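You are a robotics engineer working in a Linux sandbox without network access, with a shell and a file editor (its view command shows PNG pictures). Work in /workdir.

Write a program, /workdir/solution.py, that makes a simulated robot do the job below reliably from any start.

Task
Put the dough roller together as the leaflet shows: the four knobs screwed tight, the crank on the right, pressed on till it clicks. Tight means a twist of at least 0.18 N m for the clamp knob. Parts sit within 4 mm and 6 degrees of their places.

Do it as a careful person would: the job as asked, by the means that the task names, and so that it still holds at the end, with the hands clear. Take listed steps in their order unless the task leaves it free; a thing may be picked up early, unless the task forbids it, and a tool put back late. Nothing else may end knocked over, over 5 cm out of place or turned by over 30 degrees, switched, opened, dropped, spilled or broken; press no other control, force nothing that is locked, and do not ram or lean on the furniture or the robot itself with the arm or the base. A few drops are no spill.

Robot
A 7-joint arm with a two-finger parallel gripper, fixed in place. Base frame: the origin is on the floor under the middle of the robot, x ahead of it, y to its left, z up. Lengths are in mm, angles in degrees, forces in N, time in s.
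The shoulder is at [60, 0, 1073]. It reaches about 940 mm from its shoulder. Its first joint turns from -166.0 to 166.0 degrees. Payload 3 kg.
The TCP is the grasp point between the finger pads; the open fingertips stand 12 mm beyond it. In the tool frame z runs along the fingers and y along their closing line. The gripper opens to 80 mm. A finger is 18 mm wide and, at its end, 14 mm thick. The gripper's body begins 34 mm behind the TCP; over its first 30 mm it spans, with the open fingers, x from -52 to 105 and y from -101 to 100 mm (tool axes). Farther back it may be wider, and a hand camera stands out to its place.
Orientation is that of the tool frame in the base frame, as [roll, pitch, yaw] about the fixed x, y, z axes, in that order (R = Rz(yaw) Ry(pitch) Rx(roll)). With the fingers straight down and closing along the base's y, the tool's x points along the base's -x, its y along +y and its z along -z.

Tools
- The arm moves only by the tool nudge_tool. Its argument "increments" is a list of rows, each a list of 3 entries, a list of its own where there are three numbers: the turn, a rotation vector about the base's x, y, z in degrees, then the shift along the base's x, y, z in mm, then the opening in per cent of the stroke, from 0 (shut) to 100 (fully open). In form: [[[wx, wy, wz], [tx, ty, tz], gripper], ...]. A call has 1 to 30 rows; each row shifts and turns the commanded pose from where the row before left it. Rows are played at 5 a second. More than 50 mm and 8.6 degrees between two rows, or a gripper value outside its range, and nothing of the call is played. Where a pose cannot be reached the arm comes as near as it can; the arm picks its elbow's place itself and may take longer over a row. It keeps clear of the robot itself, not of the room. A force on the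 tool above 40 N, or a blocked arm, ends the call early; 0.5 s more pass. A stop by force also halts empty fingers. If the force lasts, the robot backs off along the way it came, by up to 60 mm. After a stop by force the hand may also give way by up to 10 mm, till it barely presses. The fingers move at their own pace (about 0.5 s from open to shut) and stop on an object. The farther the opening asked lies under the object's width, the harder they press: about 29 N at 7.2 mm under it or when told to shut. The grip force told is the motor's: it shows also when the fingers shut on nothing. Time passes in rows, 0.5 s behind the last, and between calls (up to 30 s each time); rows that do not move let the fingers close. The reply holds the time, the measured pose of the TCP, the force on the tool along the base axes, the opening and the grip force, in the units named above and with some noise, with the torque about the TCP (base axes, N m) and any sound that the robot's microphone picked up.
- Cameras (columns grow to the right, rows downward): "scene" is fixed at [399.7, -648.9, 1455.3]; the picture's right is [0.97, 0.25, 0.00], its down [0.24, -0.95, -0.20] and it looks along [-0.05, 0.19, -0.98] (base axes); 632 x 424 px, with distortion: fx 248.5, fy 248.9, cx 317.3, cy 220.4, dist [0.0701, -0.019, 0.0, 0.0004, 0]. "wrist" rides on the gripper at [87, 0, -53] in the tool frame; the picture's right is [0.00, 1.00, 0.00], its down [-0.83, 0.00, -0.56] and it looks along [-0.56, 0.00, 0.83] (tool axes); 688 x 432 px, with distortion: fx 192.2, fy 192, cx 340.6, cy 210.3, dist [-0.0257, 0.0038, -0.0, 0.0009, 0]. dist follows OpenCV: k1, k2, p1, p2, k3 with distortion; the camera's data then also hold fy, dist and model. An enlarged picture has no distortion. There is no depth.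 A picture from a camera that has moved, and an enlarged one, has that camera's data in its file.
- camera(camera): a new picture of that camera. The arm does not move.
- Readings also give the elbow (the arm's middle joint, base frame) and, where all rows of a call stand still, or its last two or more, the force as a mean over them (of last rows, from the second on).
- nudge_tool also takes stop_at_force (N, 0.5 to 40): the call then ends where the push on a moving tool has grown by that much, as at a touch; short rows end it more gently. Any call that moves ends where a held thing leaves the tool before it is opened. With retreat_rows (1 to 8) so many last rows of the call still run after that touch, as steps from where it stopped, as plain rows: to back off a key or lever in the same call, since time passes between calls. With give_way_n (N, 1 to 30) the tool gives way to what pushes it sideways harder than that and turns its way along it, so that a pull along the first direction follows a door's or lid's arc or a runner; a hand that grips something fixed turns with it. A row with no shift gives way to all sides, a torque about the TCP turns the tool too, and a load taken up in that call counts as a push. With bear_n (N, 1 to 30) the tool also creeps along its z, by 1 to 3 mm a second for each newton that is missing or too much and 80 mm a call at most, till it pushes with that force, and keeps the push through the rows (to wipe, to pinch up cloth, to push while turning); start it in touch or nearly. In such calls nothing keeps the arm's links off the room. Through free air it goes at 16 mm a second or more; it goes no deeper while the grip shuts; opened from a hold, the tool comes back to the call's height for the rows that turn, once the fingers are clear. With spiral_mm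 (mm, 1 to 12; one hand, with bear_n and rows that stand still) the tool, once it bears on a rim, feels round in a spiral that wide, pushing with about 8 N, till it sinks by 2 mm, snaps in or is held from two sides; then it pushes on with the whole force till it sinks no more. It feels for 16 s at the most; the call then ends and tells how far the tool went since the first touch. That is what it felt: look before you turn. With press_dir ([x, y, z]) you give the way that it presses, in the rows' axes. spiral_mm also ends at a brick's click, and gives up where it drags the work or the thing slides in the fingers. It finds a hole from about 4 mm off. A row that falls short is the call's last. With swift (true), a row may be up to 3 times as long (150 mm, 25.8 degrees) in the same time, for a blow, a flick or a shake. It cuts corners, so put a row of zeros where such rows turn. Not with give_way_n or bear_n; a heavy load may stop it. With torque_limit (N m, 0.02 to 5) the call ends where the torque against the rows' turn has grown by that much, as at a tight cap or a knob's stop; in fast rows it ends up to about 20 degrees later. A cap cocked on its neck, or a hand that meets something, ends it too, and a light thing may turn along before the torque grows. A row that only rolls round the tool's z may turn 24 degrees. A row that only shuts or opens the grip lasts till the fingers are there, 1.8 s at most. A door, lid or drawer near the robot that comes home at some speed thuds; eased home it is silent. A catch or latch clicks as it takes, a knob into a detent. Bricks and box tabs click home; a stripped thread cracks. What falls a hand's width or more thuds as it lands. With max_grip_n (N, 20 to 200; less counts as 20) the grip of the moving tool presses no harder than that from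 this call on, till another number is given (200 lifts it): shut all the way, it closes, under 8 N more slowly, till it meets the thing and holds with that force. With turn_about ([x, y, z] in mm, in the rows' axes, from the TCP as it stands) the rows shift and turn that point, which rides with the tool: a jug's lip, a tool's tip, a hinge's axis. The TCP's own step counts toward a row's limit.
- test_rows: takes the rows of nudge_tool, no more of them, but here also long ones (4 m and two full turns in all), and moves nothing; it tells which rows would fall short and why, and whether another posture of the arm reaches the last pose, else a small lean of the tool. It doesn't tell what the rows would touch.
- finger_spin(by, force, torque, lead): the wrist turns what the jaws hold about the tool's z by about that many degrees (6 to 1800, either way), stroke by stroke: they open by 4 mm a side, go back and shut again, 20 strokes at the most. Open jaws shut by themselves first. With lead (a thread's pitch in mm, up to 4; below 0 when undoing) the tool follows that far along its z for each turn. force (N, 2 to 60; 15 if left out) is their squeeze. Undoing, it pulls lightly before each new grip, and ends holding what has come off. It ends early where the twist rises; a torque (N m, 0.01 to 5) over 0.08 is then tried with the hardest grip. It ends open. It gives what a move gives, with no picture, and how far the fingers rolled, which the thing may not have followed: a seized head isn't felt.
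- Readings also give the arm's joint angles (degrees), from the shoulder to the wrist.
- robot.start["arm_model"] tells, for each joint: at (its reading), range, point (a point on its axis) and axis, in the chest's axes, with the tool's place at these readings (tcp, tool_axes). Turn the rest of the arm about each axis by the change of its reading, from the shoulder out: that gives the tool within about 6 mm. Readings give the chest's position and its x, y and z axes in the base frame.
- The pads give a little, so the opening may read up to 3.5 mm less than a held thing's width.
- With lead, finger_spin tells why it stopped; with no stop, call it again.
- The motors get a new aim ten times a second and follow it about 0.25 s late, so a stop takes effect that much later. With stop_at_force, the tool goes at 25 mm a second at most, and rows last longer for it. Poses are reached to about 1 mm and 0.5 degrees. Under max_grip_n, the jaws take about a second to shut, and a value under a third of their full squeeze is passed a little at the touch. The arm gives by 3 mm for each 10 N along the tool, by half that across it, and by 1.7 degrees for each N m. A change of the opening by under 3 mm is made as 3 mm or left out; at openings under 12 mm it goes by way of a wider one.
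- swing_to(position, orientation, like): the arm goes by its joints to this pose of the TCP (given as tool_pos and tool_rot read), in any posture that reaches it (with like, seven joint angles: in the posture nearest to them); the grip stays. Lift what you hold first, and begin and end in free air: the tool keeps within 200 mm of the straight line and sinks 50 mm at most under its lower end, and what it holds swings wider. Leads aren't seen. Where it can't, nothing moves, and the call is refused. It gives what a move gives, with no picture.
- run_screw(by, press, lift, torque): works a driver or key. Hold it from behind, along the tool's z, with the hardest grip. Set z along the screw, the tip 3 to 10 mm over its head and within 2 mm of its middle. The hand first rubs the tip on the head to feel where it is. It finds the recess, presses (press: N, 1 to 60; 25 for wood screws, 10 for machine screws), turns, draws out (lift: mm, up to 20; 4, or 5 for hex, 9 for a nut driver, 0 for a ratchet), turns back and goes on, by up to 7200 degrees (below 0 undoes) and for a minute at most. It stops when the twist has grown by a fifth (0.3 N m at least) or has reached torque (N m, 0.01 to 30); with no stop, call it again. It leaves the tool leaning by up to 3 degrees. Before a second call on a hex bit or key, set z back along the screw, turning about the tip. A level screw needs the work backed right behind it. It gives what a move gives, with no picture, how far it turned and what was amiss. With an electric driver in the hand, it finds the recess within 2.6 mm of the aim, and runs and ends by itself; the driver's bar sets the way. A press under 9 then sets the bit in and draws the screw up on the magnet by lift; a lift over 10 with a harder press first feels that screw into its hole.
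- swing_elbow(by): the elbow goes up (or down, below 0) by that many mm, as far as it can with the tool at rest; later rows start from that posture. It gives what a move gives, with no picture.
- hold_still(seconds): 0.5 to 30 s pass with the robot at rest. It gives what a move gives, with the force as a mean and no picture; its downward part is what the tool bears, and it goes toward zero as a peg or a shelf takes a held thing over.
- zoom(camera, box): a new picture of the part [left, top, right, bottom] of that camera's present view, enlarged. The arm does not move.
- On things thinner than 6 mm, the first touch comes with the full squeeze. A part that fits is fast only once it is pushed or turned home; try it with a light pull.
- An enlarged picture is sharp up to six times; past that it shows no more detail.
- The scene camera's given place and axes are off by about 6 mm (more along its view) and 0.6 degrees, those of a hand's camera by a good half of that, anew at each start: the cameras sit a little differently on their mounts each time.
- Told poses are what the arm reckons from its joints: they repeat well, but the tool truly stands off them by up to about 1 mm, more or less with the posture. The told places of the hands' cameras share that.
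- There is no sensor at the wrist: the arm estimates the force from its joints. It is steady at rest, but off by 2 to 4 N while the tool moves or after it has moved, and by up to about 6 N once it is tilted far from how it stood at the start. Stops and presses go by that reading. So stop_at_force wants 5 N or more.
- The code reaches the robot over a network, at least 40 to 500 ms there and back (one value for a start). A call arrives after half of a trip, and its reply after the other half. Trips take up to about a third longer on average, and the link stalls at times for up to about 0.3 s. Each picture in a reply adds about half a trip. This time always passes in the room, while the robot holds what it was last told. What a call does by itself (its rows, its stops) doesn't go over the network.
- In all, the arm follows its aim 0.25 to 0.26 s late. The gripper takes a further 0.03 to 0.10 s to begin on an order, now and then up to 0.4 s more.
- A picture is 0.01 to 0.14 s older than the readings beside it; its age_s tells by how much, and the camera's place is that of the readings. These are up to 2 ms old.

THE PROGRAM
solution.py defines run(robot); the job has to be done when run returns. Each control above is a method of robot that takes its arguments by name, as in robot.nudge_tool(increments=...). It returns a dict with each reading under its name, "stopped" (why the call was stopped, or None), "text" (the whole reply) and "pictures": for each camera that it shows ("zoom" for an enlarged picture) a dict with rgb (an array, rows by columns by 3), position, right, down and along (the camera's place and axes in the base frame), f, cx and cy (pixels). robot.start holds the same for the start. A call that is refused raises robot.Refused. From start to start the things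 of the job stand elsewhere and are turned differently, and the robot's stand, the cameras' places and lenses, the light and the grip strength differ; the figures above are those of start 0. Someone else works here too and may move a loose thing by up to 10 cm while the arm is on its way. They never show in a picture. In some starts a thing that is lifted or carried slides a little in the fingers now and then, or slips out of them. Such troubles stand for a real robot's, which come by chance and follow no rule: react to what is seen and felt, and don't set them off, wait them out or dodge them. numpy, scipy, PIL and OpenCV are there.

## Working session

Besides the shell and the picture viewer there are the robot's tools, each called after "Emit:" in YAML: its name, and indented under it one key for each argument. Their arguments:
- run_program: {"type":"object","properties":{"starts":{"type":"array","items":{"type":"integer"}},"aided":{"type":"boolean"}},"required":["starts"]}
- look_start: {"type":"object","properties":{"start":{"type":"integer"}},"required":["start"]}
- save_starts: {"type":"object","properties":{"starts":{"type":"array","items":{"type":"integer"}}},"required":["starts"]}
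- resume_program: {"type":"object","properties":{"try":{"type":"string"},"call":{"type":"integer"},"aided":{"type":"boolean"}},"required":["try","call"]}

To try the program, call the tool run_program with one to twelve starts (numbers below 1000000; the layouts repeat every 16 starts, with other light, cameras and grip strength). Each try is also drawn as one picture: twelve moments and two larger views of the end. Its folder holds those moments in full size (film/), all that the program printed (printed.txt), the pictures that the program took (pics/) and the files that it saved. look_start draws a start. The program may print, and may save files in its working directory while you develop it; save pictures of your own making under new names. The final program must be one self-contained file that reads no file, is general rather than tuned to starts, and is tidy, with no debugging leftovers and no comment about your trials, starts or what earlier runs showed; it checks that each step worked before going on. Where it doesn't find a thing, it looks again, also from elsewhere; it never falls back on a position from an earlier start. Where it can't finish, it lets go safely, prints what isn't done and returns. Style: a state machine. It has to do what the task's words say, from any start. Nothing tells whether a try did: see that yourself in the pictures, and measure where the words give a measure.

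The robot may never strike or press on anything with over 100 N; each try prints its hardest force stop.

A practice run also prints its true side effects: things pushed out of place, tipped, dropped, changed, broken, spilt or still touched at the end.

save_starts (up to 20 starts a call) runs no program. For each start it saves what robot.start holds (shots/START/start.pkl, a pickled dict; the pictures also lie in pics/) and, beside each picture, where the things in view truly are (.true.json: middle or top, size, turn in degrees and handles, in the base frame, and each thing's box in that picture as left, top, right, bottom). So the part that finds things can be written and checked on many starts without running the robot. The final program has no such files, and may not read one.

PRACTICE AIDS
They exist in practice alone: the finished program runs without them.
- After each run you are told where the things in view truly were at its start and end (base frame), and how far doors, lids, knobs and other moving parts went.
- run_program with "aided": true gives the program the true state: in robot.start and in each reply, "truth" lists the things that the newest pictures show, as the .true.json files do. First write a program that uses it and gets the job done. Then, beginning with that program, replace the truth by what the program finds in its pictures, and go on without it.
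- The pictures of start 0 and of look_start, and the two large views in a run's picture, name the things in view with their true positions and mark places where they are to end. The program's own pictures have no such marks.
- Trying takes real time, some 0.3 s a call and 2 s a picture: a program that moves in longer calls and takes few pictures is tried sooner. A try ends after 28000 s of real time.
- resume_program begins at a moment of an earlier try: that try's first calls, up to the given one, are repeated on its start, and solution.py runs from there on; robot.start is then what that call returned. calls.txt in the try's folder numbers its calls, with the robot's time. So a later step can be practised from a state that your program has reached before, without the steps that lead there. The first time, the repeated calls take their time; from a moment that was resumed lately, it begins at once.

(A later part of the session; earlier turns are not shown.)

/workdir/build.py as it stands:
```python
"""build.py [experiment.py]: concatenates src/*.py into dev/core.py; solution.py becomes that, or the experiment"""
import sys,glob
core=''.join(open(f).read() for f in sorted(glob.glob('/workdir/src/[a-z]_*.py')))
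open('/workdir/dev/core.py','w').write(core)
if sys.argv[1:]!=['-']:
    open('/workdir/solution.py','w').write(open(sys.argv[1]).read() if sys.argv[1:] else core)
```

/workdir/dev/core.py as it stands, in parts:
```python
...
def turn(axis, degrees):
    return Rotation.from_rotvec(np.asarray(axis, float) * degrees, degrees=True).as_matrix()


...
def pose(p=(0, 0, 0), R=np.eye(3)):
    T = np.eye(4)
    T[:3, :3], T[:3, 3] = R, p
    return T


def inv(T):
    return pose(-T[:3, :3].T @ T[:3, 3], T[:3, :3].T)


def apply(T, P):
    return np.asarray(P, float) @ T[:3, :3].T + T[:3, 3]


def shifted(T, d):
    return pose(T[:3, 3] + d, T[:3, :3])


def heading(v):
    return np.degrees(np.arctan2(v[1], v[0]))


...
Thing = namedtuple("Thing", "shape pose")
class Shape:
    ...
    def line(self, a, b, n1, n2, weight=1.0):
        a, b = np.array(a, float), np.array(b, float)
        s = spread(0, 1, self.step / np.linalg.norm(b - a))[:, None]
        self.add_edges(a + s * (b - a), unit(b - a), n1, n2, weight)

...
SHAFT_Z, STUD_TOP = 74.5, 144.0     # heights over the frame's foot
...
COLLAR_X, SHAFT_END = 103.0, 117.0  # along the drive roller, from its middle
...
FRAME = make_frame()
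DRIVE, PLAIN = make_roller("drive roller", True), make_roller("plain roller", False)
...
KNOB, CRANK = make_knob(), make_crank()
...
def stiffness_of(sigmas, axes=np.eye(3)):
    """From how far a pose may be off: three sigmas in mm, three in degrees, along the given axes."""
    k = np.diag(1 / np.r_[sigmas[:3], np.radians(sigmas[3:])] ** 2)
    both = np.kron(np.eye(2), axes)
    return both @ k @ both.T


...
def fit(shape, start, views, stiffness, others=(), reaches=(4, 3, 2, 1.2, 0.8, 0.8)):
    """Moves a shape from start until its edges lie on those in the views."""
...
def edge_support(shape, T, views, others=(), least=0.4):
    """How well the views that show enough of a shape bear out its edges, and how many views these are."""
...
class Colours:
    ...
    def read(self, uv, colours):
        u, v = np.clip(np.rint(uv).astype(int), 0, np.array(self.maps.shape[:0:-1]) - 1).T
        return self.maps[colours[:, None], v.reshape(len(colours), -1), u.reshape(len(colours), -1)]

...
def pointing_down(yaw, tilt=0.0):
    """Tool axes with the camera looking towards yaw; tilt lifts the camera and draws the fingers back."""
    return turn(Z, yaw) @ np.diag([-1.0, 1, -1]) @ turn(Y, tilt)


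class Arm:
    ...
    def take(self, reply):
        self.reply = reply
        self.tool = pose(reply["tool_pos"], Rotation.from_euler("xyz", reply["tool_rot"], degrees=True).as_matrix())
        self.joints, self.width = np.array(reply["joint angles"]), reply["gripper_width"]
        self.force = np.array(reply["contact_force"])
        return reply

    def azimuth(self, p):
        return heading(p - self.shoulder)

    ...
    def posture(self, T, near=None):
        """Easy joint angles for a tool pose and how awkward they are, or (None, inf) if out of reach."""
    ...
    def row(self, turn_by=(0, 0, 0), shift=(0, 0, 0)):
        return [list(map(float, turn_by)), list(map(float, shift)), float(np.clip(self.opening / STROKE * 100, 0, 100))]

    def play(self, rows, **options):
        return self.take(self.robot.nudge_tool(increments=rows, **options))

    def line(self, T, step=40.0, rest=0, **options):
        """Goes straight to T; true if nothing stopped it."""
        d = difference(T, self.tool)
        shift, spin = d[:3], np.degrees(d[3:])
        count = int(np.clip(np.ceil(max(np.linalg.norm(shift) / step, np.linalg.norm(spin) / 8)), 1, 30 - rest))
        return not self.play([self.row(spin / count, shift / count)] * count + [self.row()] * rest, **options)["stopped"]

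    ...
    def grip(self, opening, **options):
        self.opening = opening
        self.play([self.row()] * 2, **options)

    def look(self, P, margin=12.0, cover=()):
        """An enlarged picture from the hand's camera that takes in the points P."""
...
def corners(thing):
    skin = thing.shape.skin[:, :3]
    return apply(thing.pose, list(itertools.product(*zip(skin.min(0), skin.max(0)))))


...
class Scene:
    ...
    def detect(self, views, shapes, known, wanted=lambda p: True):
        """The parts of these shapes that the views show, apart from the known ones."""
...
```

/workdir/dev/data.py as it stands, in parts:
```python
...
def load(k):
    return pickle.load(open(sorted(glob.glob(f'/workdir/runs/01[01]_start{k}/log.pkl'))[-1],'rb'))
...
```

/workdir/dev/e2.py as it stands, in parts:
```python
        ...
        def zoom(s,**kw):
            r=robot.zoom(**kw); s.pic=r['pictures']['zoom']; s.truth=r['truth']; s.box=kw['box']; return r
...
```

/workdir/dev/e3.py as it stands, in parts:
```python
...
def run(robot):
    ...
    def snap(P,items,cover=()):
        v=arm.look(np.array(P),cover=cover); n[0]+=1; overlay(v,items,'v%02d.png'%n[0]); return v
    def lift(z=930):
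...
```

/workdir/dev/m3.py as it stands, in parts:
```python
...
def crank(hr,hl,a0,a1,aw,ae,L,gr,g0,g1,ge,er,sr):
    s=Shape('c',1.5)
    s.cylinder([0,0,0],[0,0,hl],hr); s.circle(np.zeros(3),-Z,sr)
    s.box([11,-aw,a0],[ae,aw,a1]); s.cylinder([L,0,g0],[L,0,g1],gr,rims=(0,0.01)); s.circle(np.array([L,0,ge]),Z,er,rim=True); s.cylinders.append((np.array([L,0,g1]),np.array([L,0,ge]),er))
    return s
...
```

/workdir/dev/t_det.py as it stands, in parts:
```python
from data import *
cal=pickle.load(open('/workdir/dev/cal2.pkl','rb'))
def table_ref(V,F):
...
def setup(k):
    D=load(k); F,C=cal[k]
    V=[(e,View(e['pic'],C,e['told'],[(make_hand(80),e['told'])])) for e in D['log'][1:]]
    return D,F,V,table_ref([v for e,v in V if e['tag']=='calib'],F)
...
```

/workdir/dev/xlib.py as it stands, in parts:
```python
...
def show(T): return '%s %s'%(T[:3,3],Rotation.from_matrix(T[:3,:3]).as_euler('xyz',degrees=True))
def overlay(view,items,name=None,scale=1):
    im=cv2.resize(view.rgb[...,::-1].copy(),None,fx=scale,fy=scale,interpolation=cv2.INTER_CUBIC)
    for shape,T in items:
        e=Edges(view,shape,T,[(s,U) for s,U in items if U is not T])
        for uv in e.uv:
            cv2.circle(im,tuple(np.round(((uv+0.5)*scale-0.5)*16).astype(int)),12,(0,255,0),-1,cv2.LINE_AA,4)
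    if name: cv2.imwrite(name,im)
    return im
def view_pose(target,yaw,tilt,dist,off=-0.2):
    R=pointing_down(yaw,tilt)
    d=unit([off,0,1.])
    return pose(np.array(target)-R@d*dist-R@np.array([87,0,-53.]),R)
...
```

Emit:
run_program:
  starts: [21]
  aided: true

```text
start 21: the program ran to its end; ended at 335 s after 159 calls; force stops 0; side effects: none; picture: runs/012_start21/film.png
truly, at the start (base frame, mm): roller frame middle [620.0, -30.0, 812.0], turned -97.0 degrees; drive roller middle [595.0, 193.0, 768.0], turned -82.0 degrees; plain roller middle [574.0, 271.0, 768.0], turned -82.0 degrees; tall bearing block middle [697.0, -266.0, 769.0], turned -95.0 degrees; top bearing block middle [556.0, -296.0, 758.0], turned -82.0 degrees; tall bearing block middle [658.0, -377.0, 769.0], turned 33.0 degrees; top bearing block middle [618.0, -267.0, 758.0], turned -176.0 degrees; clamp knob middle [509.0, -350.0, 758.0], turned 3.0 degrees; clamp knob middle [515.0, -440.0, 758.0], turned -90.0 degrees; clamp knob middle [573.0, -386.0, 758.0], turned -90.0 degrees; clamp knob middle [625.0, -454.0, 758.0], turned 33.0 degrees; crank middle [720.0, -443.0, 756.0], turned -121.0 degrees; parts board middle [610.0, -360.0, 751.0], turned -90.0 degrees
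truly, at the end (base frame, mm): roller frame middle [620.0, -30.0, 812.0], turned -96.0 degrees; drive roller middle [619.0, -40.0, 815.0], turned 174.0 degrees; plain roller middle [620.0, -31.0, 857.0], turned -6.0 degrees; tall bearing block middle [630.0, 57.0, 836.0], turned -97.0 degrees; top bearing block middle [630.0, 57.0, 867.0], turned 83.0 degrees; tall bearing block middle [610.0, -117.0, 836.0], turned -96.0 degrees; top bearing block middle [610.0, -118.0, 867.0], turned 84.0 degrees; clamp knob middle [603.0, 60.0, 887.0], turned -7.0 degrees; clamp knob middle [515.0, -440.0, 758.0], turned -90.0 degrees; clamp knob middle [573.0, -386.0, 758.0], turned -90.0 degrees; clamp knob middle [625.0, -454.0, 758.0], turned 33.0 degrees; crank middle [720.0, -443.0, 756.0], turned -121.0 degrees; roller cradle middle [590.0, 234.0, 747.0], turned -82.0 degrees; leaflet middle [978.0, -88.0, 873.0], turned -90.0 degrees
70.0, -330.0]
swing  dt 2.9 real 1.5 err [-0.06  0.09  0.27] [-0.06 -0.31  0.08] q [-34.2  20.9  -5.8 118.2   3.   41.3  41. ] want [-34.67  20.75  -5.4  118.4    2.92  40.97  41.  ]
swing  dt 3.7 real 2.0 err [-0.39  0.44 -0.03] [ 0.01 -0.1   0.08] q [-37.3  20.7   1.4 118.2  -0.9  41.1 -42.3] want [-35.83  20.66  -0.07 118.42   0.04  40.92 -43.  ]
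measured knob [0.16 0.76 0.63] [0.21 0.2  0.  ] Support(share=np.float64(0.5922027315065725), merit=np.float64(36.56127021775324), views=2)
swing  dt 1.8 real 1.1 err [0.06 0.46 0.43] [0.06 0.08 0.15] q [-38.7  25.1   0.7 123.1  -0.6  31.7   0.5] want [-39.72  25.05   1.81 123.15  -1.45  31.81   1.  ]
down t 193.9 p [ 509.5 -350.   764.9] F [-0.5, -0.3, -1.2] M [-0.09, -0.09, 0.03] w 43.9 0.1 stopped None
    joints allow a turn about the tool's z of: [160.0, -250.0]
gripped t 195.1 p [ 509.5 -350.   764.9] F [-0.5, -0.2, -1.2] M [-0.09, -0.07, 0.02] w 25.2 31.7 stopped None
    mean force: [-0.51, -0.24, -1.24] | joints allow a turn about the tool's z of: [160.0, -250.0]
in hand [0.75 0.39 6.27] [-180.     -0.1   179.95] -> [0.12 0.08 6.47] [-179.95    0.03  179.95] Support(share=np.float64(0.5106742125488243), merit=np.float64(7.03495612823441), views=1)
swing  dt 2.1 real 2.5 err [ 0.22 -1.43  0.41] [-0.19 -0.12  0.06] q [ -0.3   9.2   6.8 126.5  -1.3  44.4   1.1] want [  0.22   9.13   6.21 126.57  -1.41  44.25   1.  ]
over t 201.9 p [603.8  61.  907.8] F [-1.5, 0.6, 0.1] M [-0.14, -0.2, 0.11] w 25.2 31.8 stopped None
    joints allow a turn about the tool's z of: [120.0, -250.0]
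[603.62  60.57 900.31]
in t 203.7 p [603.7  60.8 900.3] F [-1.0, 0.0, 1.0] M [-0.04, -0.11, 0.14] w 25.2 32.0 stopped stopped in row 4: the force on the tool changed by as much as was asked; the commanded pose now lies on the row's line, as far along as the tool got
    joints allow a turn about the tool's z of: [120.0, -250.0] | stopped in row 4: the force on the tool changed by as much as was asked; the commanded pose now lies on the row's line, as far along as the tool got
spin t 265.2 p [603.   61.  898.1] F [-0.8, 0.5, -1.9] M [-0.13, -0.16, -0.05] w 39.4 0.0 stopped None
    mean force: [-0.85, 0.41, -1.79] | fingers rolled: 1000.0 | strokes: 7
spin t 332.8 p [602.7  61.  895.3] F [-0.3, -0.1, -1.1] M [-0.05, -0.09, -0.04] w 39.8 0.0 stopped the twist at the wrist rose to the torque asked for
    mean force: [-0.2, -0.4, -0.86] | fingers rolled: 865.0 | strokes: 7 | stopped: the twist at the wrist rose to the torque asked for
```

```bash
cd /workdir && grep -v '^swing\|joints allow' runs/012_start21/printed.txt | cut -c1-230 | sed 's/np.float64//g'; ls runs/012_start21
```

```text
measured drive roller [-1.02  0.95  0.31] [-0.04  0.26  0.6 ] Support(share=(0.7184102047890516), merit=(427.60703560920433), views=2)
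down t 14.7 p [585.  193.  770.5] F [-1.0, -1.1, -1.7] M [-0.03, -0.09, 0.0] w 61.9 0.1 stopped None
gripped t 15.9 p [585.1 192.8 770.6] F [-0.7, -1.6, -1.0] M [-0.08, 0.07, 0.08] w 39.4 31.5 stopped None
in hand [ 0.06 -0.09  2.29] [-179.9    -0.36  180.  ] -> [-0.09 -0.1   2.31] [-179.9    -0.26  179.88] Support(share=(0.7605392876403078), merit=(129.43564420052854), views=1)
over t 23.4 p [620.1 -29.9 836.6] F [-0.9, 0.0, -5.9] M [-0.16, -0.07, 0.0] w 39.4 32.1 stopped None
[619.78 -29.67 816.83]
in t 25.6 p [619.7 -30.  816.3] F [-1.4, -1.7, -0.4] M [0.04, -0.1, 0.12] w 39.4 32.0 stopped None
open t 27.4 p [619.6 -30.  816.3] F [-1.6, -1.5, -1.9] M [0.07, -0.07, 0.09] w 55.4 0.1 stopped None
measured tall block [0.06 0.94 0.4 ] [ 0.08  0.31 -0.27] Support(share=(0.9673609972561846), merit=(367.93143624993934), views=2)
down t 44.1 p [ 696.9 -265.5  786.7] F [-0.2, -0.1, -1.8] M [-0.21, -0.06, -0.02] w 36.4 0.1 stopped None
gripped t 45.3 p [ 696.9 -265.5  786.7] F [-0.2, -0.2, -1.8] M [-0.2, -0.11, -0.06] w 15.6 32.0 stopped None
in hand [-0.12  0.48 17.3 ] [179.68  -0.16 -90.03] -> [ 0.02  0.09 17.3 ] [-179.99   -0.51  -89.94] Support(share=(0.8525891574903519), merit=(115.04985014926501), views=1)
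over t 51.8 p [629.8  57.3 927.5] F [-0.3, 0.9, -1.3] M [-0.13, -0.02, 0.0] w 15.6 32.3 stopped None
[629.41  57.41 852.83]
in t 56.7 p [629.9  57.3 854.1] F [-1.9, -0.6, 3.1] M [-0.03, 0.02, 0.07] w 15.6 31.9 stopped None
open t 58.4 p [629.9  57.4 854. ] F [-0.8, -0.4, -1.5] M [-0.02, -0.22, 0.05] w 25.8 0.0 stopped None
measured tall block [0.31 0.89 0.53] [ 0.27  0.02 -0.03] Support(share=(0.9778989450451944), merit=(374.00657536705717), views=2)
down t 75.5 p [ 657.8 -377.   786.4] F [-1.3, -1.7, -1.2] M [0.07, -0.16, 0.07] w 35.7 0.0 stopped None
gripped t 76.7 p [ 657.8 -376.9  786.5] F [-1.3, -1.7, -1.0] M [0.06, -0.16, 0.02] w 15.6 32.0 stopped None
in hand [-0.38 -0.8  16.97] [-179.76   -0.07  -89.77] -> [-0.64 -0.11 17.07] [-179.8     0.03  -89.67] Support(share=(0.9631413388820558), merit=(148.37499498341884), views=1)
over t 85.7 p [ 609.6 -116.7  927.4] F [-1.7, -1.3, -0.9] M [-0.08, -0.23, 0.02] w 15.6 31.9 stopped None
[ 609.5  -116.2   852.51]
in t 88.0 p [ 609.7 -116.   908.4] F [0.3, -2.0, -0.7] M [0.19, 0.0, -0.06] w 15.6 32.0 stopped stopped in row 8: the force on the tool changed by as much as was asked; the commanded pose now lies on the row's line, as far along a
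open t 89.2 p [ 609.7 -116.   908.8] F [0.0, -1.9, -0.3] M [0.2, 0.07, -0.07] w 25.8 0.1 stopped None
measured plain roller [-0.76  0.5   0.09] [-0.02  0.13  0.58] Support(share=(0.6797483057607863), merit=(290.4025262882194), views=2)
down t 104.5 p [573.4 271.4 769.6] F [-1.4, 0.2, -1.4] M [-0.13, -0.26, 0.0] w 61.9 0.2 stopped None
gripped t 105.7 p [573.2 271.6 769.9] F [-2.4, 0.7, -1.8] M [-0.04, -0.48, 0.06] w 39.4 31.7 stopped None
in hand [-0.03 -0.1   1.81] [-179.8    -0.04 -179.88] -> [ 0.38 -0.09  2.69] [-179.8     0.01 -179.87] Support(share=(0.8088592172056409), merit=(156.35500334504522), views=1)
over t 113.7 p [619.7 -29.4 878.5] F [-3.1, -0.3, -5.3] M [-0.04, -0.37, 0.09] w 39.4 32.5 stopped None
[619.59 -29.64 858.35]
in t 116.0 p [620.1 -30.3 859.4] F [-1.6, -0.9, 1.3] M [-0.33, 0.09, 0.03] w 39.4 31.5 stopped None
open t 117.6 p [620.2 -30.2 859.5] F [-0.1, -1.2, -2.9] M [0.0, -0.06, 0.08] w 55.4 0.0 stopped None
measured top block [-0.03  0.69  0.99] [-0.38  0.29  0.21] Support(share=(0.9484058448550992), merit=(307.2282453765411), views=2)
down t 133.7 p [ 555.7 -296.   770.4] F [0.1, -1.6, -1.5] M [-0.02, 0.04, 0.12] w 36.4 0.1 stopped None
gripped t 134.9 p [ 556.6 -295.4  770.3] F [-0.7, -0.9, -1.5] M [0.07, -0.15, -0.01] w 15.6 31.8 stopped None
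in hand [ 0.63  0.25 11.31] [179.56  -0.07 -89.91] -> [-0.03  0.09 12.12] [180.    -0.56 -89.95] Support(share=(0.9512889130890243), merit=(120.79737283004863), views=1)
over t 143.4 p [630.   58.4 911.3] F [1.1, -1.4, -1.4] M [0.07, 0.01, 0.03] w 15.6 32.4 stopped None
[629.16  58.11 877.85]
in t 145.8 p [629.8  58.5 894.2] F [-1.0, -0.4, 0.7] M [0.03, -0.18, 0.15] w 15.6 32.0 stopped stopped in row 7: the force on the tool changed by as much as was asked; the commanded pose now lies on the row's line, as far along as
open t 147.0 p [629.8  58.5 894.2] F [-1.2, -0.4, 0.1] M [0.04, -0.2, 0.13] w 25.8 0.0 stopped None
measured top block [ 0.17  0.93 -0.18] [-0.06  0.07 -0.02] Support(share=(0.9250172319799004), merit=(320.19138346313235), views=2)
down t 164.5 p [ 618.6 -265.9  764. ] F [-0.1, -0.7, -0.8] M [-0.06, -0.04, 0.05] w 79.9 0.1 stopped None
gripped t 165.8 p [ 618.5 -265.9  764. ] F [0.0, -0.6, -0.8] M [-0.07, -0.01, 0.05] w 75.8 32.0 stopped None
in hand [ 0.34 -0.12  6.18] [179.86   0.07   0.02] -> [-0.28 -0.01  6.15] [179.66  -0.57   0.07] Support(share=(0.8712336292171418), merit=(120.29865449567828), views=1)
over t 173.9 p [ 609.6 -117.4  905.3] F [-0.9, -1.9, -3.1] M [0.05, -0.06, 0.08] w 75.8 32.0 stopped None
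[ 609.81 -117.39  872.72]
in t 176.7 p [ 609.7 -117.5  873.1] F [-2.5, -0.6, 1.6] M [0.04, -0.16, 0.14] w 75.8 31.7 stopped None
open t 177.9 p [ 609.6 -117.6  871.5] F [-1.9, -0.2, -1.1] M [0.01, -0.35, 0.12] w 79.9 0.0 stopped None
measured knob [0.16 0.76 0.63] [0.21 0.2  0.  ] Support(share=(0.5922027315065725), merit=(36.56127021775324), views=2)
down t 193.9 p [ 509.5 -350.   764.9] F [-0.5, -0.3, -1.2] M [-0.09, -0.09, 0.03] w 43.9 0.1 stopped None
gripped t 195.1 p [ 509.5 -350.   764.9] F [-0.5, -0.2, -1.2] M [-0.09, -0.07, 0.02] w 25.2 31.7 stopped None
in hand [0.75 0.39 6.27] [-180.     -0.1   179.95] -> [0.12 0.08 6.47] [-179.95    0.03  179.95] Support(share=(0.5106742125488243), merit=(7.03495612823441), views=1)
over t 201.9 p [603.8  61.  907.8] F [-1.5, 0.6, 0.1] M [-0.14, -0.2, 0.11] w 25.2 31.8 stopped None
[603.62  60.57 900.31]
in t 203.7 p [603.7  60.8 900.3] F [-1.0, 0.0, 1.0] M [-0.04, -0.11, 0.14] w 25.2 32.0 stopped stopped in row 4: the force on the tool changed by as much as was asked; the commanded pose now lies on the row's line, as far along as
spin t 265.2 p [603.   61.  898.1] F [-0.8, 0.5, -1.9] M [-0.13, -0.16, -0.05] w 39.4 0.0 stopped None
    mean force: [-0.85, 0.41, -1.79] | fingers rolled: 1000.0 | strokes: 7
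spin t 332.8 p [602.7  61.  895.3] F [-0.3, -0.1, -1.1] M [-0.05, -0.09, -0.04] w 39.8 0.0 stopped the twist at the wrist rose to the torque asked for
    mean force: [-0.2, -0.4, -0.86] | fingers rolled: 865.0 | strokes: 7 | stopped: the twist at the wrist rose to the torque asked for
calls.txt
film
film.png
pics
printed.txt
solution.py
v01.png
v02.png
v03.png
v04.png
v05.png
v06.png
v07.png
v08.png
v09.png
v10.png
v11.png
v12.png
v13.png
v14.png
v15.png
v16.png
v17.png
v18.png
v19.png
v20.png
v21.png
```

View /workdir/runs/012_start21/film.png

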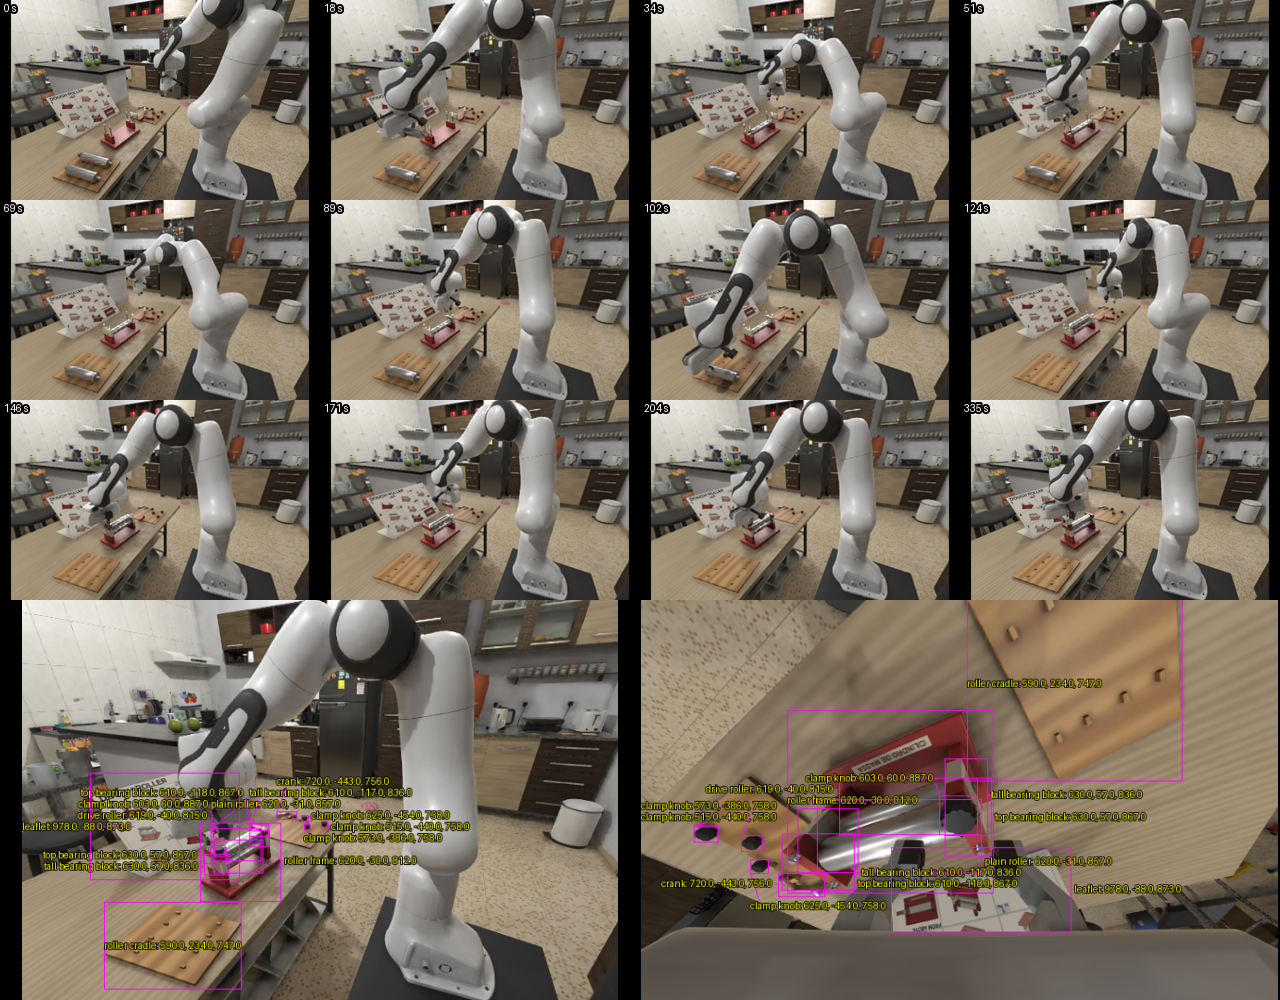

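```bash
cd /workdir && cat > dev/e4.py <<'EOF'
import sys
sys.path.insert(0,'/workdir/dev')
from t_det import *
def boot(robot):
    D=load(21); st=dict(D['start']); 
    class R2:
        start=st
        def __getattr__(s,k): return getattr(robot,k)
    arm=Arm(R2()); arm.take(robot.hold_still(seconds=0.5)); arm.opening=arm.width
    F,arm.correction=cal[21]
    return arm,F
def run(robot):
    arm,F=boot(robot); n=[0]
    D,_,V,ref=setup(21); sc=Scene(F,ref)
    def snap(P,items,cover=()):
        v=arm.look(np.array(P),cover=cover); n[0]+=1; overlay(v,items,'v%02d.png'%n[0]); return v
    def lift(z=960):
        if arm.tool[2,3]<z: arm.line(shifted(arm.tool,Z*(z-arm.tool[2,3])))
    c=np.array([720,-443,756.]); V=[]; lift()
    for dy in (-45,45):
        go(arm,view_pose(c,arm.azimuth(c)+dy,-15,220,-0.3)); arm.play([arm.row()]); V.append(arm.look(c+np.array([[-50,-50,0],[50,50,0],[50,-50,0],[-50,50,0]]),margin=20))
    T=sc.detect(V,{CRANK:1},[])[0].pose; print(show(T),edge_support(CRANK,T,V))
    for v in V: n[0]+=1; overlay(v,[(CRANK,T)],'v%02d.png'%n[0])
    p=apply(T,(56,0,52)); opts=[]
    for a in (0,180):
        G=pose(p+2*Z,pointing_down(heading(T[:3,2])+a))
        for s in (1,-1):
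            g=F@pose((COLLAR_X,0,SHAFT_Z),np.c_[s*Y,s*Z,X]); E=g@inv(T)@G
            if E[2,2]<0: opts.append((a,arm.posture(G)[1],arm.posture(E)[1],G,g)); print(opts[-1][:3])
    _,_,_,G,g=opts[0]
    arm.opening=44; arm.play([arm.row()]); go(arm,shifted(G,70*Z)); arm.line(shifted(G,15*Z),rest=1); arm.line(G,step=8,rest=1,stop_at_force=10); say(arm,'down')
    arm.grip(0); say(arm,'gripped'); H=inv(arm.tool)@T
    arm.line(shifted(G,170*Z),rest=3); say(arm,'lifted')
    v=arm.look(corners(Thing(CRANK,arm.tool@H)))
    H2=inv(v.tool)@fit(CRANK,v.tool@H,[v],stiffness_of((2,2,2,4,4,4)));print('in hand',show(H),'->',show(H2),edge_support(CRANK,v.tool@H2,[v])); n[0]+=1; overlay(v,[(CRANK,v.tool@H2)],'v%02d.png'%n[0])
    E=g@inv(H2); out=F[:3,0]; print(show(E))
    go(arm,shifted(E,out*60+Z*100)); arm.line(shifted(E,out*22)); arm.line(shifted(E,out*22),rest=2); say(arm,'before')
    items=lambda:[(FRAME,F),(DRIVE,F@pose((0,0,SHAFT_Z))),(CRANK,arm.tool@H2)]
    P=apply(F,[(80,-70,40),(150,70,40),(80,70,110),(150,-70,110)])
    snap(P,items())
    pickle.dump(dict(E=E,H2=H2),open('/workdir/dev/crank.pkl','wb'))
    for d in (14,10,7,5,3,1,-1,-3,-5):
        arm.line(shifted(E,out*d),step=2,rest=2,stop_at_force=25); say(arm,'d %d at %.1f'%(d,(arm.tool[:3,3]-E[:3,3])@out))
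        if d in (5,-1,-5): snap(P,items())
        if 'click' in arm.reply['text']: break
    snap(P,items())
    arm.grip(44); say(arm,'open'); lift(900); snap(P,items()[:2])
EOF
python3 build.py dev/e4.py; tail -4 runs/012_start21/calls.txt
```

```text
156 332.8 s finger_spin
157 333.6 s nudge_tool
158 334.4 s nudge_tool
159 334.5 s zoom
```

Emit:
resume_program:
  try: "012_start21"
  call: 159
  aided: true

```text
start 21: the program crashed; ended at 346 s after 8 calls; force stops 0; side effects: none; picture: runs/013_start21/film.png
truly, at the start (base frame, mm): roller frame middle [620.0, -30.0, 812.0], turned -97.0 degrees; drive roller middle [595.0, 193.0, 768.0], turned -82.0 degrees; plain roller middle [574.0, 271.0, 768.0], turned -82.0 degrees; tall bearing block middle [697.0, -266.0, 769.0], turned -95.0 degrees; top bearing block middle [556.0, -296.0, 758.0], turned -82.0 degrees; tall bearing block middle [658.0, -377.0, 769.0], turned 33.0 degrees; top bearing block middle [618.0, -267.0, 758.0], turned -176.0 degrees; clamp knob middle [509.0, -350.0, 758.0], turned 3.0 degrees; clamp knob middle [515.0, -440.0, 758.0], turned -90.0 degrees; clamp knob middle [573.0, -386.0, 758.0], turned -90.0 degrees; clamp knob middle [625.0, -454.0, 758.0], turned 33.0 degrees; crank middle [720.0, -443.0, 756.0], turned -121.0 degrees; parts board middle [610.0, -360.0, 751.0], turned -90.0 degrees
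truly, at the end (base frame, mm): roller frame middle [620.0, -30.0, 812.0], turned -96.0 degrees; drive roller middle [619.0, -40.0, 815.0], turned 174.0 degrees; plain roller middle [620.0, -31.0, 857.0], turned -6.0 degrees; tall bearing block middle [630.0, 57.0, 836.0], turned -97.0 degrees; top bearing block middle [630.0, 57.0, 867.0], turned 83.0 degrees; tall bearing block middle [610.0, -117.0, 836.0], turned -96.0 degrees; top bearing block middle [610.0, -118.0, 867.0], turned 84.0 degrees; clamp knob middle [603.0, 60.0, 887.0], turned -7.0 degrees; clamp knob middle [515.0, -440.0, 758.0], turned -90.0 degrees; clamp knob middle [573.0, -386.0, 758.0], turned -90.0 degrees; clamp knob middle [625.0, -454.0, 758.0], turned 33.0 degrees; crank middle [720.0, -443.0, 756.0], turned -121.0 degrees; parts board middle [610.0, -360.0, 751.0], turned -90.0 degrees
swing  dt 3.0 real 1.8 err [-0.35 -0.99 -0.6 ] [-0.02  0.09  0.01] q [-24.9  47.3  -8.6  74.   -6.5  49.1  52.6] want [-25.95  47.38  -7.24  73.78  -7.73  49.3   53.  ]
swing  dt 3.6 real 2.0 err [-0.21  0.45 -0.2 ] [ 0.   -0.   -0.26] q [-39.4  47.3   3.8  73.5  11.   49.8 -54.8] want [-38.65  47.21   2.83  73.66  11.87  49.65 -55.  ]
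Traceback (most recent call last):
  File "solution.py", line 22, in run
    T=sc.detect(V,{CRANK:1},[])[0].pose; print(show(T),edge_support(CRANK,T,V))
      ~~~~~~~~~~~~~~~~~~~~~~~~~^^^
IndexError: list index out of range
```

```bash
cd /workdir && ls runs/013_start21/pics | tail; cat runs/013_start21/pics/*zoom.json | head -30; python3 - <<'EOF'
import cv2,glob,numpy as np
fs=sorted(glob.glob('runs/013_start21/pics/*zoom.png'))[-2:]
ims=[cv2.imread(f) for f in fs]; print([i.shape for i in ims])
cv2.imwrite('pics/m.png',np.hstack([cv2.resize(i,(640,400)) for i in ims]))
EOF
```

```text
191_zoom.json
191_zoom.png
196_zoom.json
196_zoom.png
199_zoom.json
199_zoom.png
{"position": [525.2, 101.3, 982.6], "right": [0.4749, 0.8801, -0.0015], "down": [0.7277, -0.3916, 0.5632], "along": [0.4951, -0.2685, -0.8264], "f": 366.4, "cx": 489.2, "cy": 205.1, "age_s": 0.018}{"position": [696.5, -330.5, 943.5], "right": [0.9813, 0.1927, 0.0007], "down": [0.1253, -0.641, 0.7572], "along": [0.1463, -0.7429, -0.6532], "f": 584.4, "cx": 316.7, "cy": 464.3, "age_s": 0.039}{"position": [607.2, -467.1, 943.2], "right": [-0.1966, 0.9805, 0.0008], "down": [0.641, 0.128, 0.7568], "along": [0.7419, 0.1493, -0.6537], "f": 585.6, "cx": 316.7, "cy": 463.3, "age_s": 0.036}[(433, 688, 3), (433, 688, 3)]
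```

View /workdir/pics/m.png

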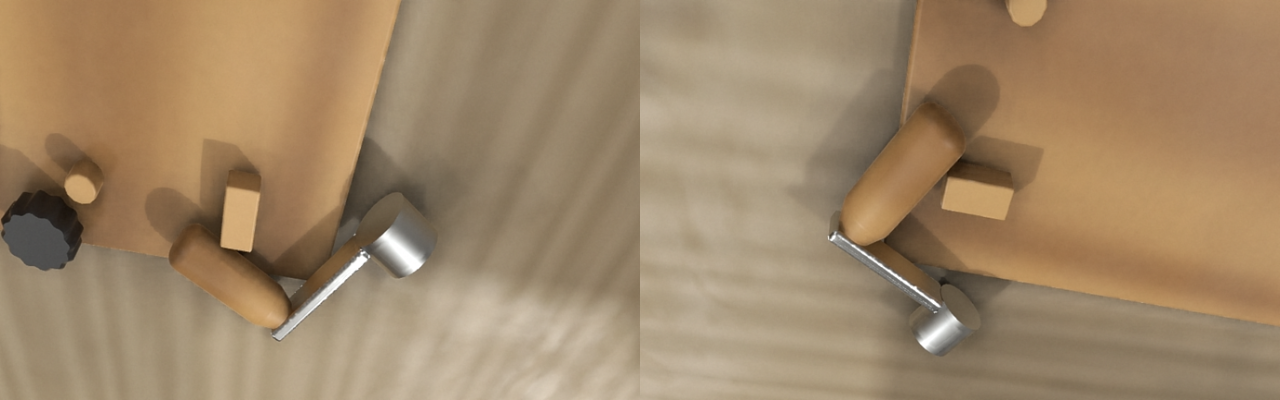

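```bash
cd /workdir && python3 - <<'EOF'
s=open('dev/e4.py').read()
s=s.replace("T=sc.detect(V,{CRANK:1},[])[0].pose;","""pickle.dump(V,open('/workdir/dev/crankV.pkl','wb')) if 0 else 0
    Ts=[fit(CRANK,pose(c-R@(27,0,36),R),V,stiffness_of((4,4,4,6,6,6))) for R in [turn(Z,-121+a)@turn(X,s) for a in (0,90,180,270) for s in (90,-90)]]
    T=max(Ts,key=lambda T:edge_support(CRANK,T,V).merit);""")
s=s.replace("p=apply(T,(56,0,52))","p=apply(T,(56,0,33))")
open('dev/e4.py','w').write(s)
EOF
python3 build.py dev/e4.py
```

```text
(no output)
```

Emit:
resume_program:
  try: "012_start21"
  call: 159
  aided: true

```text
start 21: the program ran to its end; ended at 385 s after 35 calls; force stops 0; side effects: none; picture: runs/014_start21/film.png
truly, at the start (base frame, mm): roller frame middle [620.0, -30.0, 812.0], turned -97.0 degrees; drive roller middle [595.0, 193.0, 768.0], turned -82.0 degrees; plain roller middle [574.0, 271.0, 768.0], turned -82.0 degrees; tall bearing block middle [697.0, -266.0, 769.0], turned -95.0 degrees; top bearing block middle [556.0, -296.0, 758.0], turned -82.0 degrees; tall bearing block middle [658.0, -377.0, 769.0], turned 33.0 degrees; top bearing block middle [618.0, -267.0, 758.0], turned -176.0 degrees; clamp knob middle [509.0, -350.0, 758.0], turned 3.0 degrees; clamp knob middle [515.0, -440.0, 758.0], turned -90.0 degrees; clamp knob middle [573.0, -386.0, 758.0], turned -90.0 degrees; clamp knob middle [625.0, -454.0, 758.0], turned 33.0 degrees; crank middle [720.0, -443.0, 756.0], turned -121.0 degrees; parts board middle [610.0, -360.0, 751.0], turned -90.0 degrees
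truly, at the end (base frame, mm): roller frame middle [619.0, -29.0, 812.0], turned -97.0 degrees; drive roller middle [618.0, -36.0, 815.0], turned 173.0 degrees; plain roller middle [619.0, -30.0, 857.0], turned -7.0 degrees; tall bearing block middle [630.0, 58.0, 836.0], turned -97.0 degrees; top bearing block middle [630.0, 59.0, 867.0], turned 82.0 degrees; tall bearing block middle [608.0, -116.0, 836.0], turned -97.0 degrees; top bearing block middle [608.0, -116.0, 867.0], turned 83.0 degrees; clamp knob middle [603.0, 62.0, 887.0], turned -8.0 degrees; clamp knob middle [515.0, -440.0, 758.0], turned -90.0 degrees; clamp knob middle [573.0, -386.0, 758.0], turned -90.0 degrees; clamp knob middle [625.0, -454.0, 758.0], turned 33.0 degrees; crank middle [618.0, -167.0, 753.0], turned 23.0 degrees; parts board middle [610.0, -360.0, 751.0], turned -90.0 degrees; leaflet middle [978.0, -88.0, 873.0], turned -90.0 degrees; roller cradle middle [590.0, 234.0, 747.0], turned -82.0 degrees
.42   -0.29   83.72]
swing  dt 7.1 real 8.2 err [-0.17  0.22  0.5 ] [-0.03 -0.22 -0.28] q [-22.3  27.2   1.2 103.5  -1.6  53.1  75.9] want [-24.65  27.11   3.85 103.76  -3.    52.76  77.  ]
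before t 366.8 p [ 657.1 -194.3  816.1] F [-0.3, -0.4, -2.7] M [-0.1, -0.13, 0.02] w 18.7 31.5 stopped None
    mean force: [-0.47, -0.72, -2.87] | joints allow a turn about the tool's z of: [70.0, -320.0]
d 14 at 15.7 t 369.1 p [ 658.2 -187.6  817. ] F [-1.9, -3.6, -4.5] M [-0.04, -0.19, 0.17] w 18.7 32.1 stopped None
    mean force: [-1.74, -3.41, -4.45] | joints allow a turn about the tool's z of: [70.0, -320.0]
d 10 at 13.5 t 370.7 p [ 659.2 -185.5  817. ] F [-0.4, -11.8, -4.2] M [-0.08, -0.19, 0.55] w 19.0 32.1 stopped None
    mean force: [-0.65, -11.54, -4.52] | joints allow a turn about the tool's z of: [70.0, -320.0]
d 7 at 8.6 t 372.5 p [ 660.3 -180.7  817.4] F [4.8, -14.8, -3.7] M [-0.08, -0.22, 0.46] w 20.1 31.8 stopped None
    mean force: [4.81, -15.56, -3.81] | joints allow a turn about the tool's z of: [70.0, -320.0]
d 5 at 5.5 t 374.1 p [ 658.6 -177.4  816.8] F [4.0, -14.8, -1.6] M [0.01, -0.05, 0.51] w 20.4 32.2 stopped None
    mean force: [4.08, -14.8, -1.6] | joints allow a turn about the tool's z of: [70.0, -320.0]
d 3 at 2.5 t 375.7 p [ 660.3 -174.5  816.3] F [5.5, -15.6, -2.4] M [0.01, -0.23, 0.61] w 21.1 32.5 stopped None
    mean force: [5.59, -15.71, -2.37] | joints allow a turn about the tool's z of: [70.0, -320.0]
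d 1 at 2.3 t 376.9 p [ 660.4 -174.3  816.1] F [5.9, -16.5, -2.8] M [-0.1, -0.2, 0.62] w 21.1 32.5 stopped None
    mean force: [5.87, -16.48, -2.49] | joints allow a turn about the tool's z of: [70.0, -320.0]
d -1 at 0.8 t 378.3 p [ 660.4 -172.8  816.4] F [9.2, -20.7, -3.1] M [-0.1, -0.16, 0.85] w 21.1 32.4 stopped None
    mean force: [9.08, -20.75, -2.96] | joints allow a turn about the tool's z of: [70.0, -320.0]
d -3 at -1.5 t 379.9 p [ 659.7 -170.4  816.4] F [6.9, -23.7, -3.2] M [-0.09, -0.24, 0.98] w 21.4 31.7 stopped None
    mean force: [7.12, -23.83, -3.18] | joints allow a turn about the tool's z of: [70.0, -320.0]
d -5 at -3.7 t 381.3 p [ 659.5 -168.2  816.2] F [4.3, -25.6, -3.1] M [-0.1, -0.36, 1.19] w 21.8 31.7 stopped None
    mean force: [4.42, -25.78, -3.18] | joints allow a turn about the tool's z of: [70.0, -330.0]
open t 384.0 p [ 658.7 -171.9  816.2] F [-1.0, -0.7, -1.2] M [0.0, -0.2, -0.04] w 44.2 0.1 stopped None
    mean force: [-1.17, -1.42, -1.19] | joints allow a turn about the tool's z of: [70.0, -320.0]
```

```bash
cd /workdir && head -22 runs/014_start21/printed.txt | cut -c1-250 | sed 's/np.float64//g' ; cat > dev/m.py <<'EOF'
import sys,cv2,numpy as np,glob
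"""m.py cols width files..."""
cols,w=int(sys.argv[1]),int(sys.argv[2])
ims=[cv2.imread(f) for f in sys.argv[3:]]
ims=[cv2.resize(i,(w,int(w*0.63)),interpolation=cv2.INTER_AREA) for i in ims]
for i,f in zip(ims,sys.argv[3:]): cv2.putText(i,f.split('/')[-1][:-4],(4,14),0,0.45,(255,255,0),1)
while len(ims)%cols: ims.append(0*ims[0])
cv2.imwrite('/workdir/pics/m.png',np.vstack([np.hstack(ims[i:i+cols]) for i in range(0,len(ims),cols)]))
EOF
python3 dev/m.py 3 560 runs/014_start21/v0[1-9].png
```

```text
swing  dt 3.0 real 1.9 err [-0.25 -1.09  0.5 ] [-0.14  0.17  0.09] q [-25.2  47.3  -8.1  74.1  -6.7  49.   52.7] want [-25.95  47.38  -7.24  73.78  -7.73  49.3   53.  ]
swing  dt 3.5 real 2.0 err [-0.01  0.15  0.2 ] [-0.11  0.08  0.01] q [-39.   47.2   3.3  73.6  11.5  49.6 -54.9] want [-38.65  47.21   2.83  73.66  11.87  49.65 -55.  ]
[ 764.67 -437.89  754.92] [  90.16   -3.26 -121.57] Support(share=(0.7814928249678247), merit=(256.9749769507144), views=2)
(0, inf, (0.0001767122193930528))
(180, inf, (0.00017671221939305213))
swing  dt 3.8 real 2.3 err [-0.21  0.34 -0.08] [ 0.26 -0.16  0.04] q [ -39.    69.5    7.3   43.1   -7.7   67.7 -181.9] want [ -37.78   69.25    4.33   43.38   -4.39   67.48 -183.  ]
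down t 353.7 p [ 706.6 -468.4  760.7] F [0.5, 0.7, -2.1] M [-0.06, -0.01, -0.07] w 43.9 0.1 stopped None
    joints allow a turn about the tool's z of: [310.0, -30.0]
gripped t 354.9 p [ 706.7 -468.3  760.6] F [0.5, 1.0, -2.1] M [-0.05, 0.01, -0.08] w 18.7 31.8 stopped None
    mean force: [0.54, 0.82, -2.04] | joints allow a turn about the tool's z of: [310.0, -30.0]
lifted t 357.1 p [ 707.1 -468.2  929.4] F [-1.2, 0.4, -3.3] M [-0.19, -0.17, 0.01] w 18.7 31.7 stopped None
    mean force: [-1.34, 0.16, -2.49] | joints allow a turn about the tool's z of: [310.0, -30.0]
in hand [ 33.83 -56.06   5.54] [-89.94   3.06  90.36] -> [ 34.08 -55.76   5.52] [-90.28   3.58  90.23] Support(share=(0.9217297298009439), merit=(161.74971113516432), views=1)
[ 659.94 -171.97  816.4 ] [-176.42   -0.29   83.72]
swing  dt 7.1 real 8.2 err [-0.17  0.22  0.5 ] [-0.03 -0.22 -0.28] q [-22.3  27.2   1.2 103.5  -1.6  53.1  75.9] want [-24.65  27.11   3.85 103.76  -3.    52.76  77.  ]
before t 366.8 p [ 657.1 -194.3  816.1] F [-0.3, -0.4, -2.7] M [-0.1, -0.13, 0.02] w 18.7 31.5 stopped None
    mean force: [-0.47, -0.72, -2.87] | joints allow a turn about the tool's z of: [70.0, -320.0]
d 14 at 15.7 t 369.1 p [ 658.2 -187.6  817. ] F [-1.9, -3.6, -4.5] M [-0.04, -0.19, 0.17] w 18.7 32.1 stopped None
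    mean force: [-1.74, -3.41, -4.45] | joints allow a turn about the tool's z of: [70.0, -320.0]
d 10 at 13.5 t 370.7 p [ 659.2 -185.5  817. ] F [-0.4, -11.8, -4.2] M [-0.08, -0.19, 0.55] w 19.0 32.1 stopped None
    mean force: [-0.65, -11.54, -4.52] | joints allow a turn about the tool's z of: [70.0, -320.0]
d 7 at 8.6 t 372.5 p [ 660.3 -180.7  817.4] F [4.8, -14.8, -3.7] M [-0.08, -0.22, 0.46] w 20.1 31.8 stopped None
```

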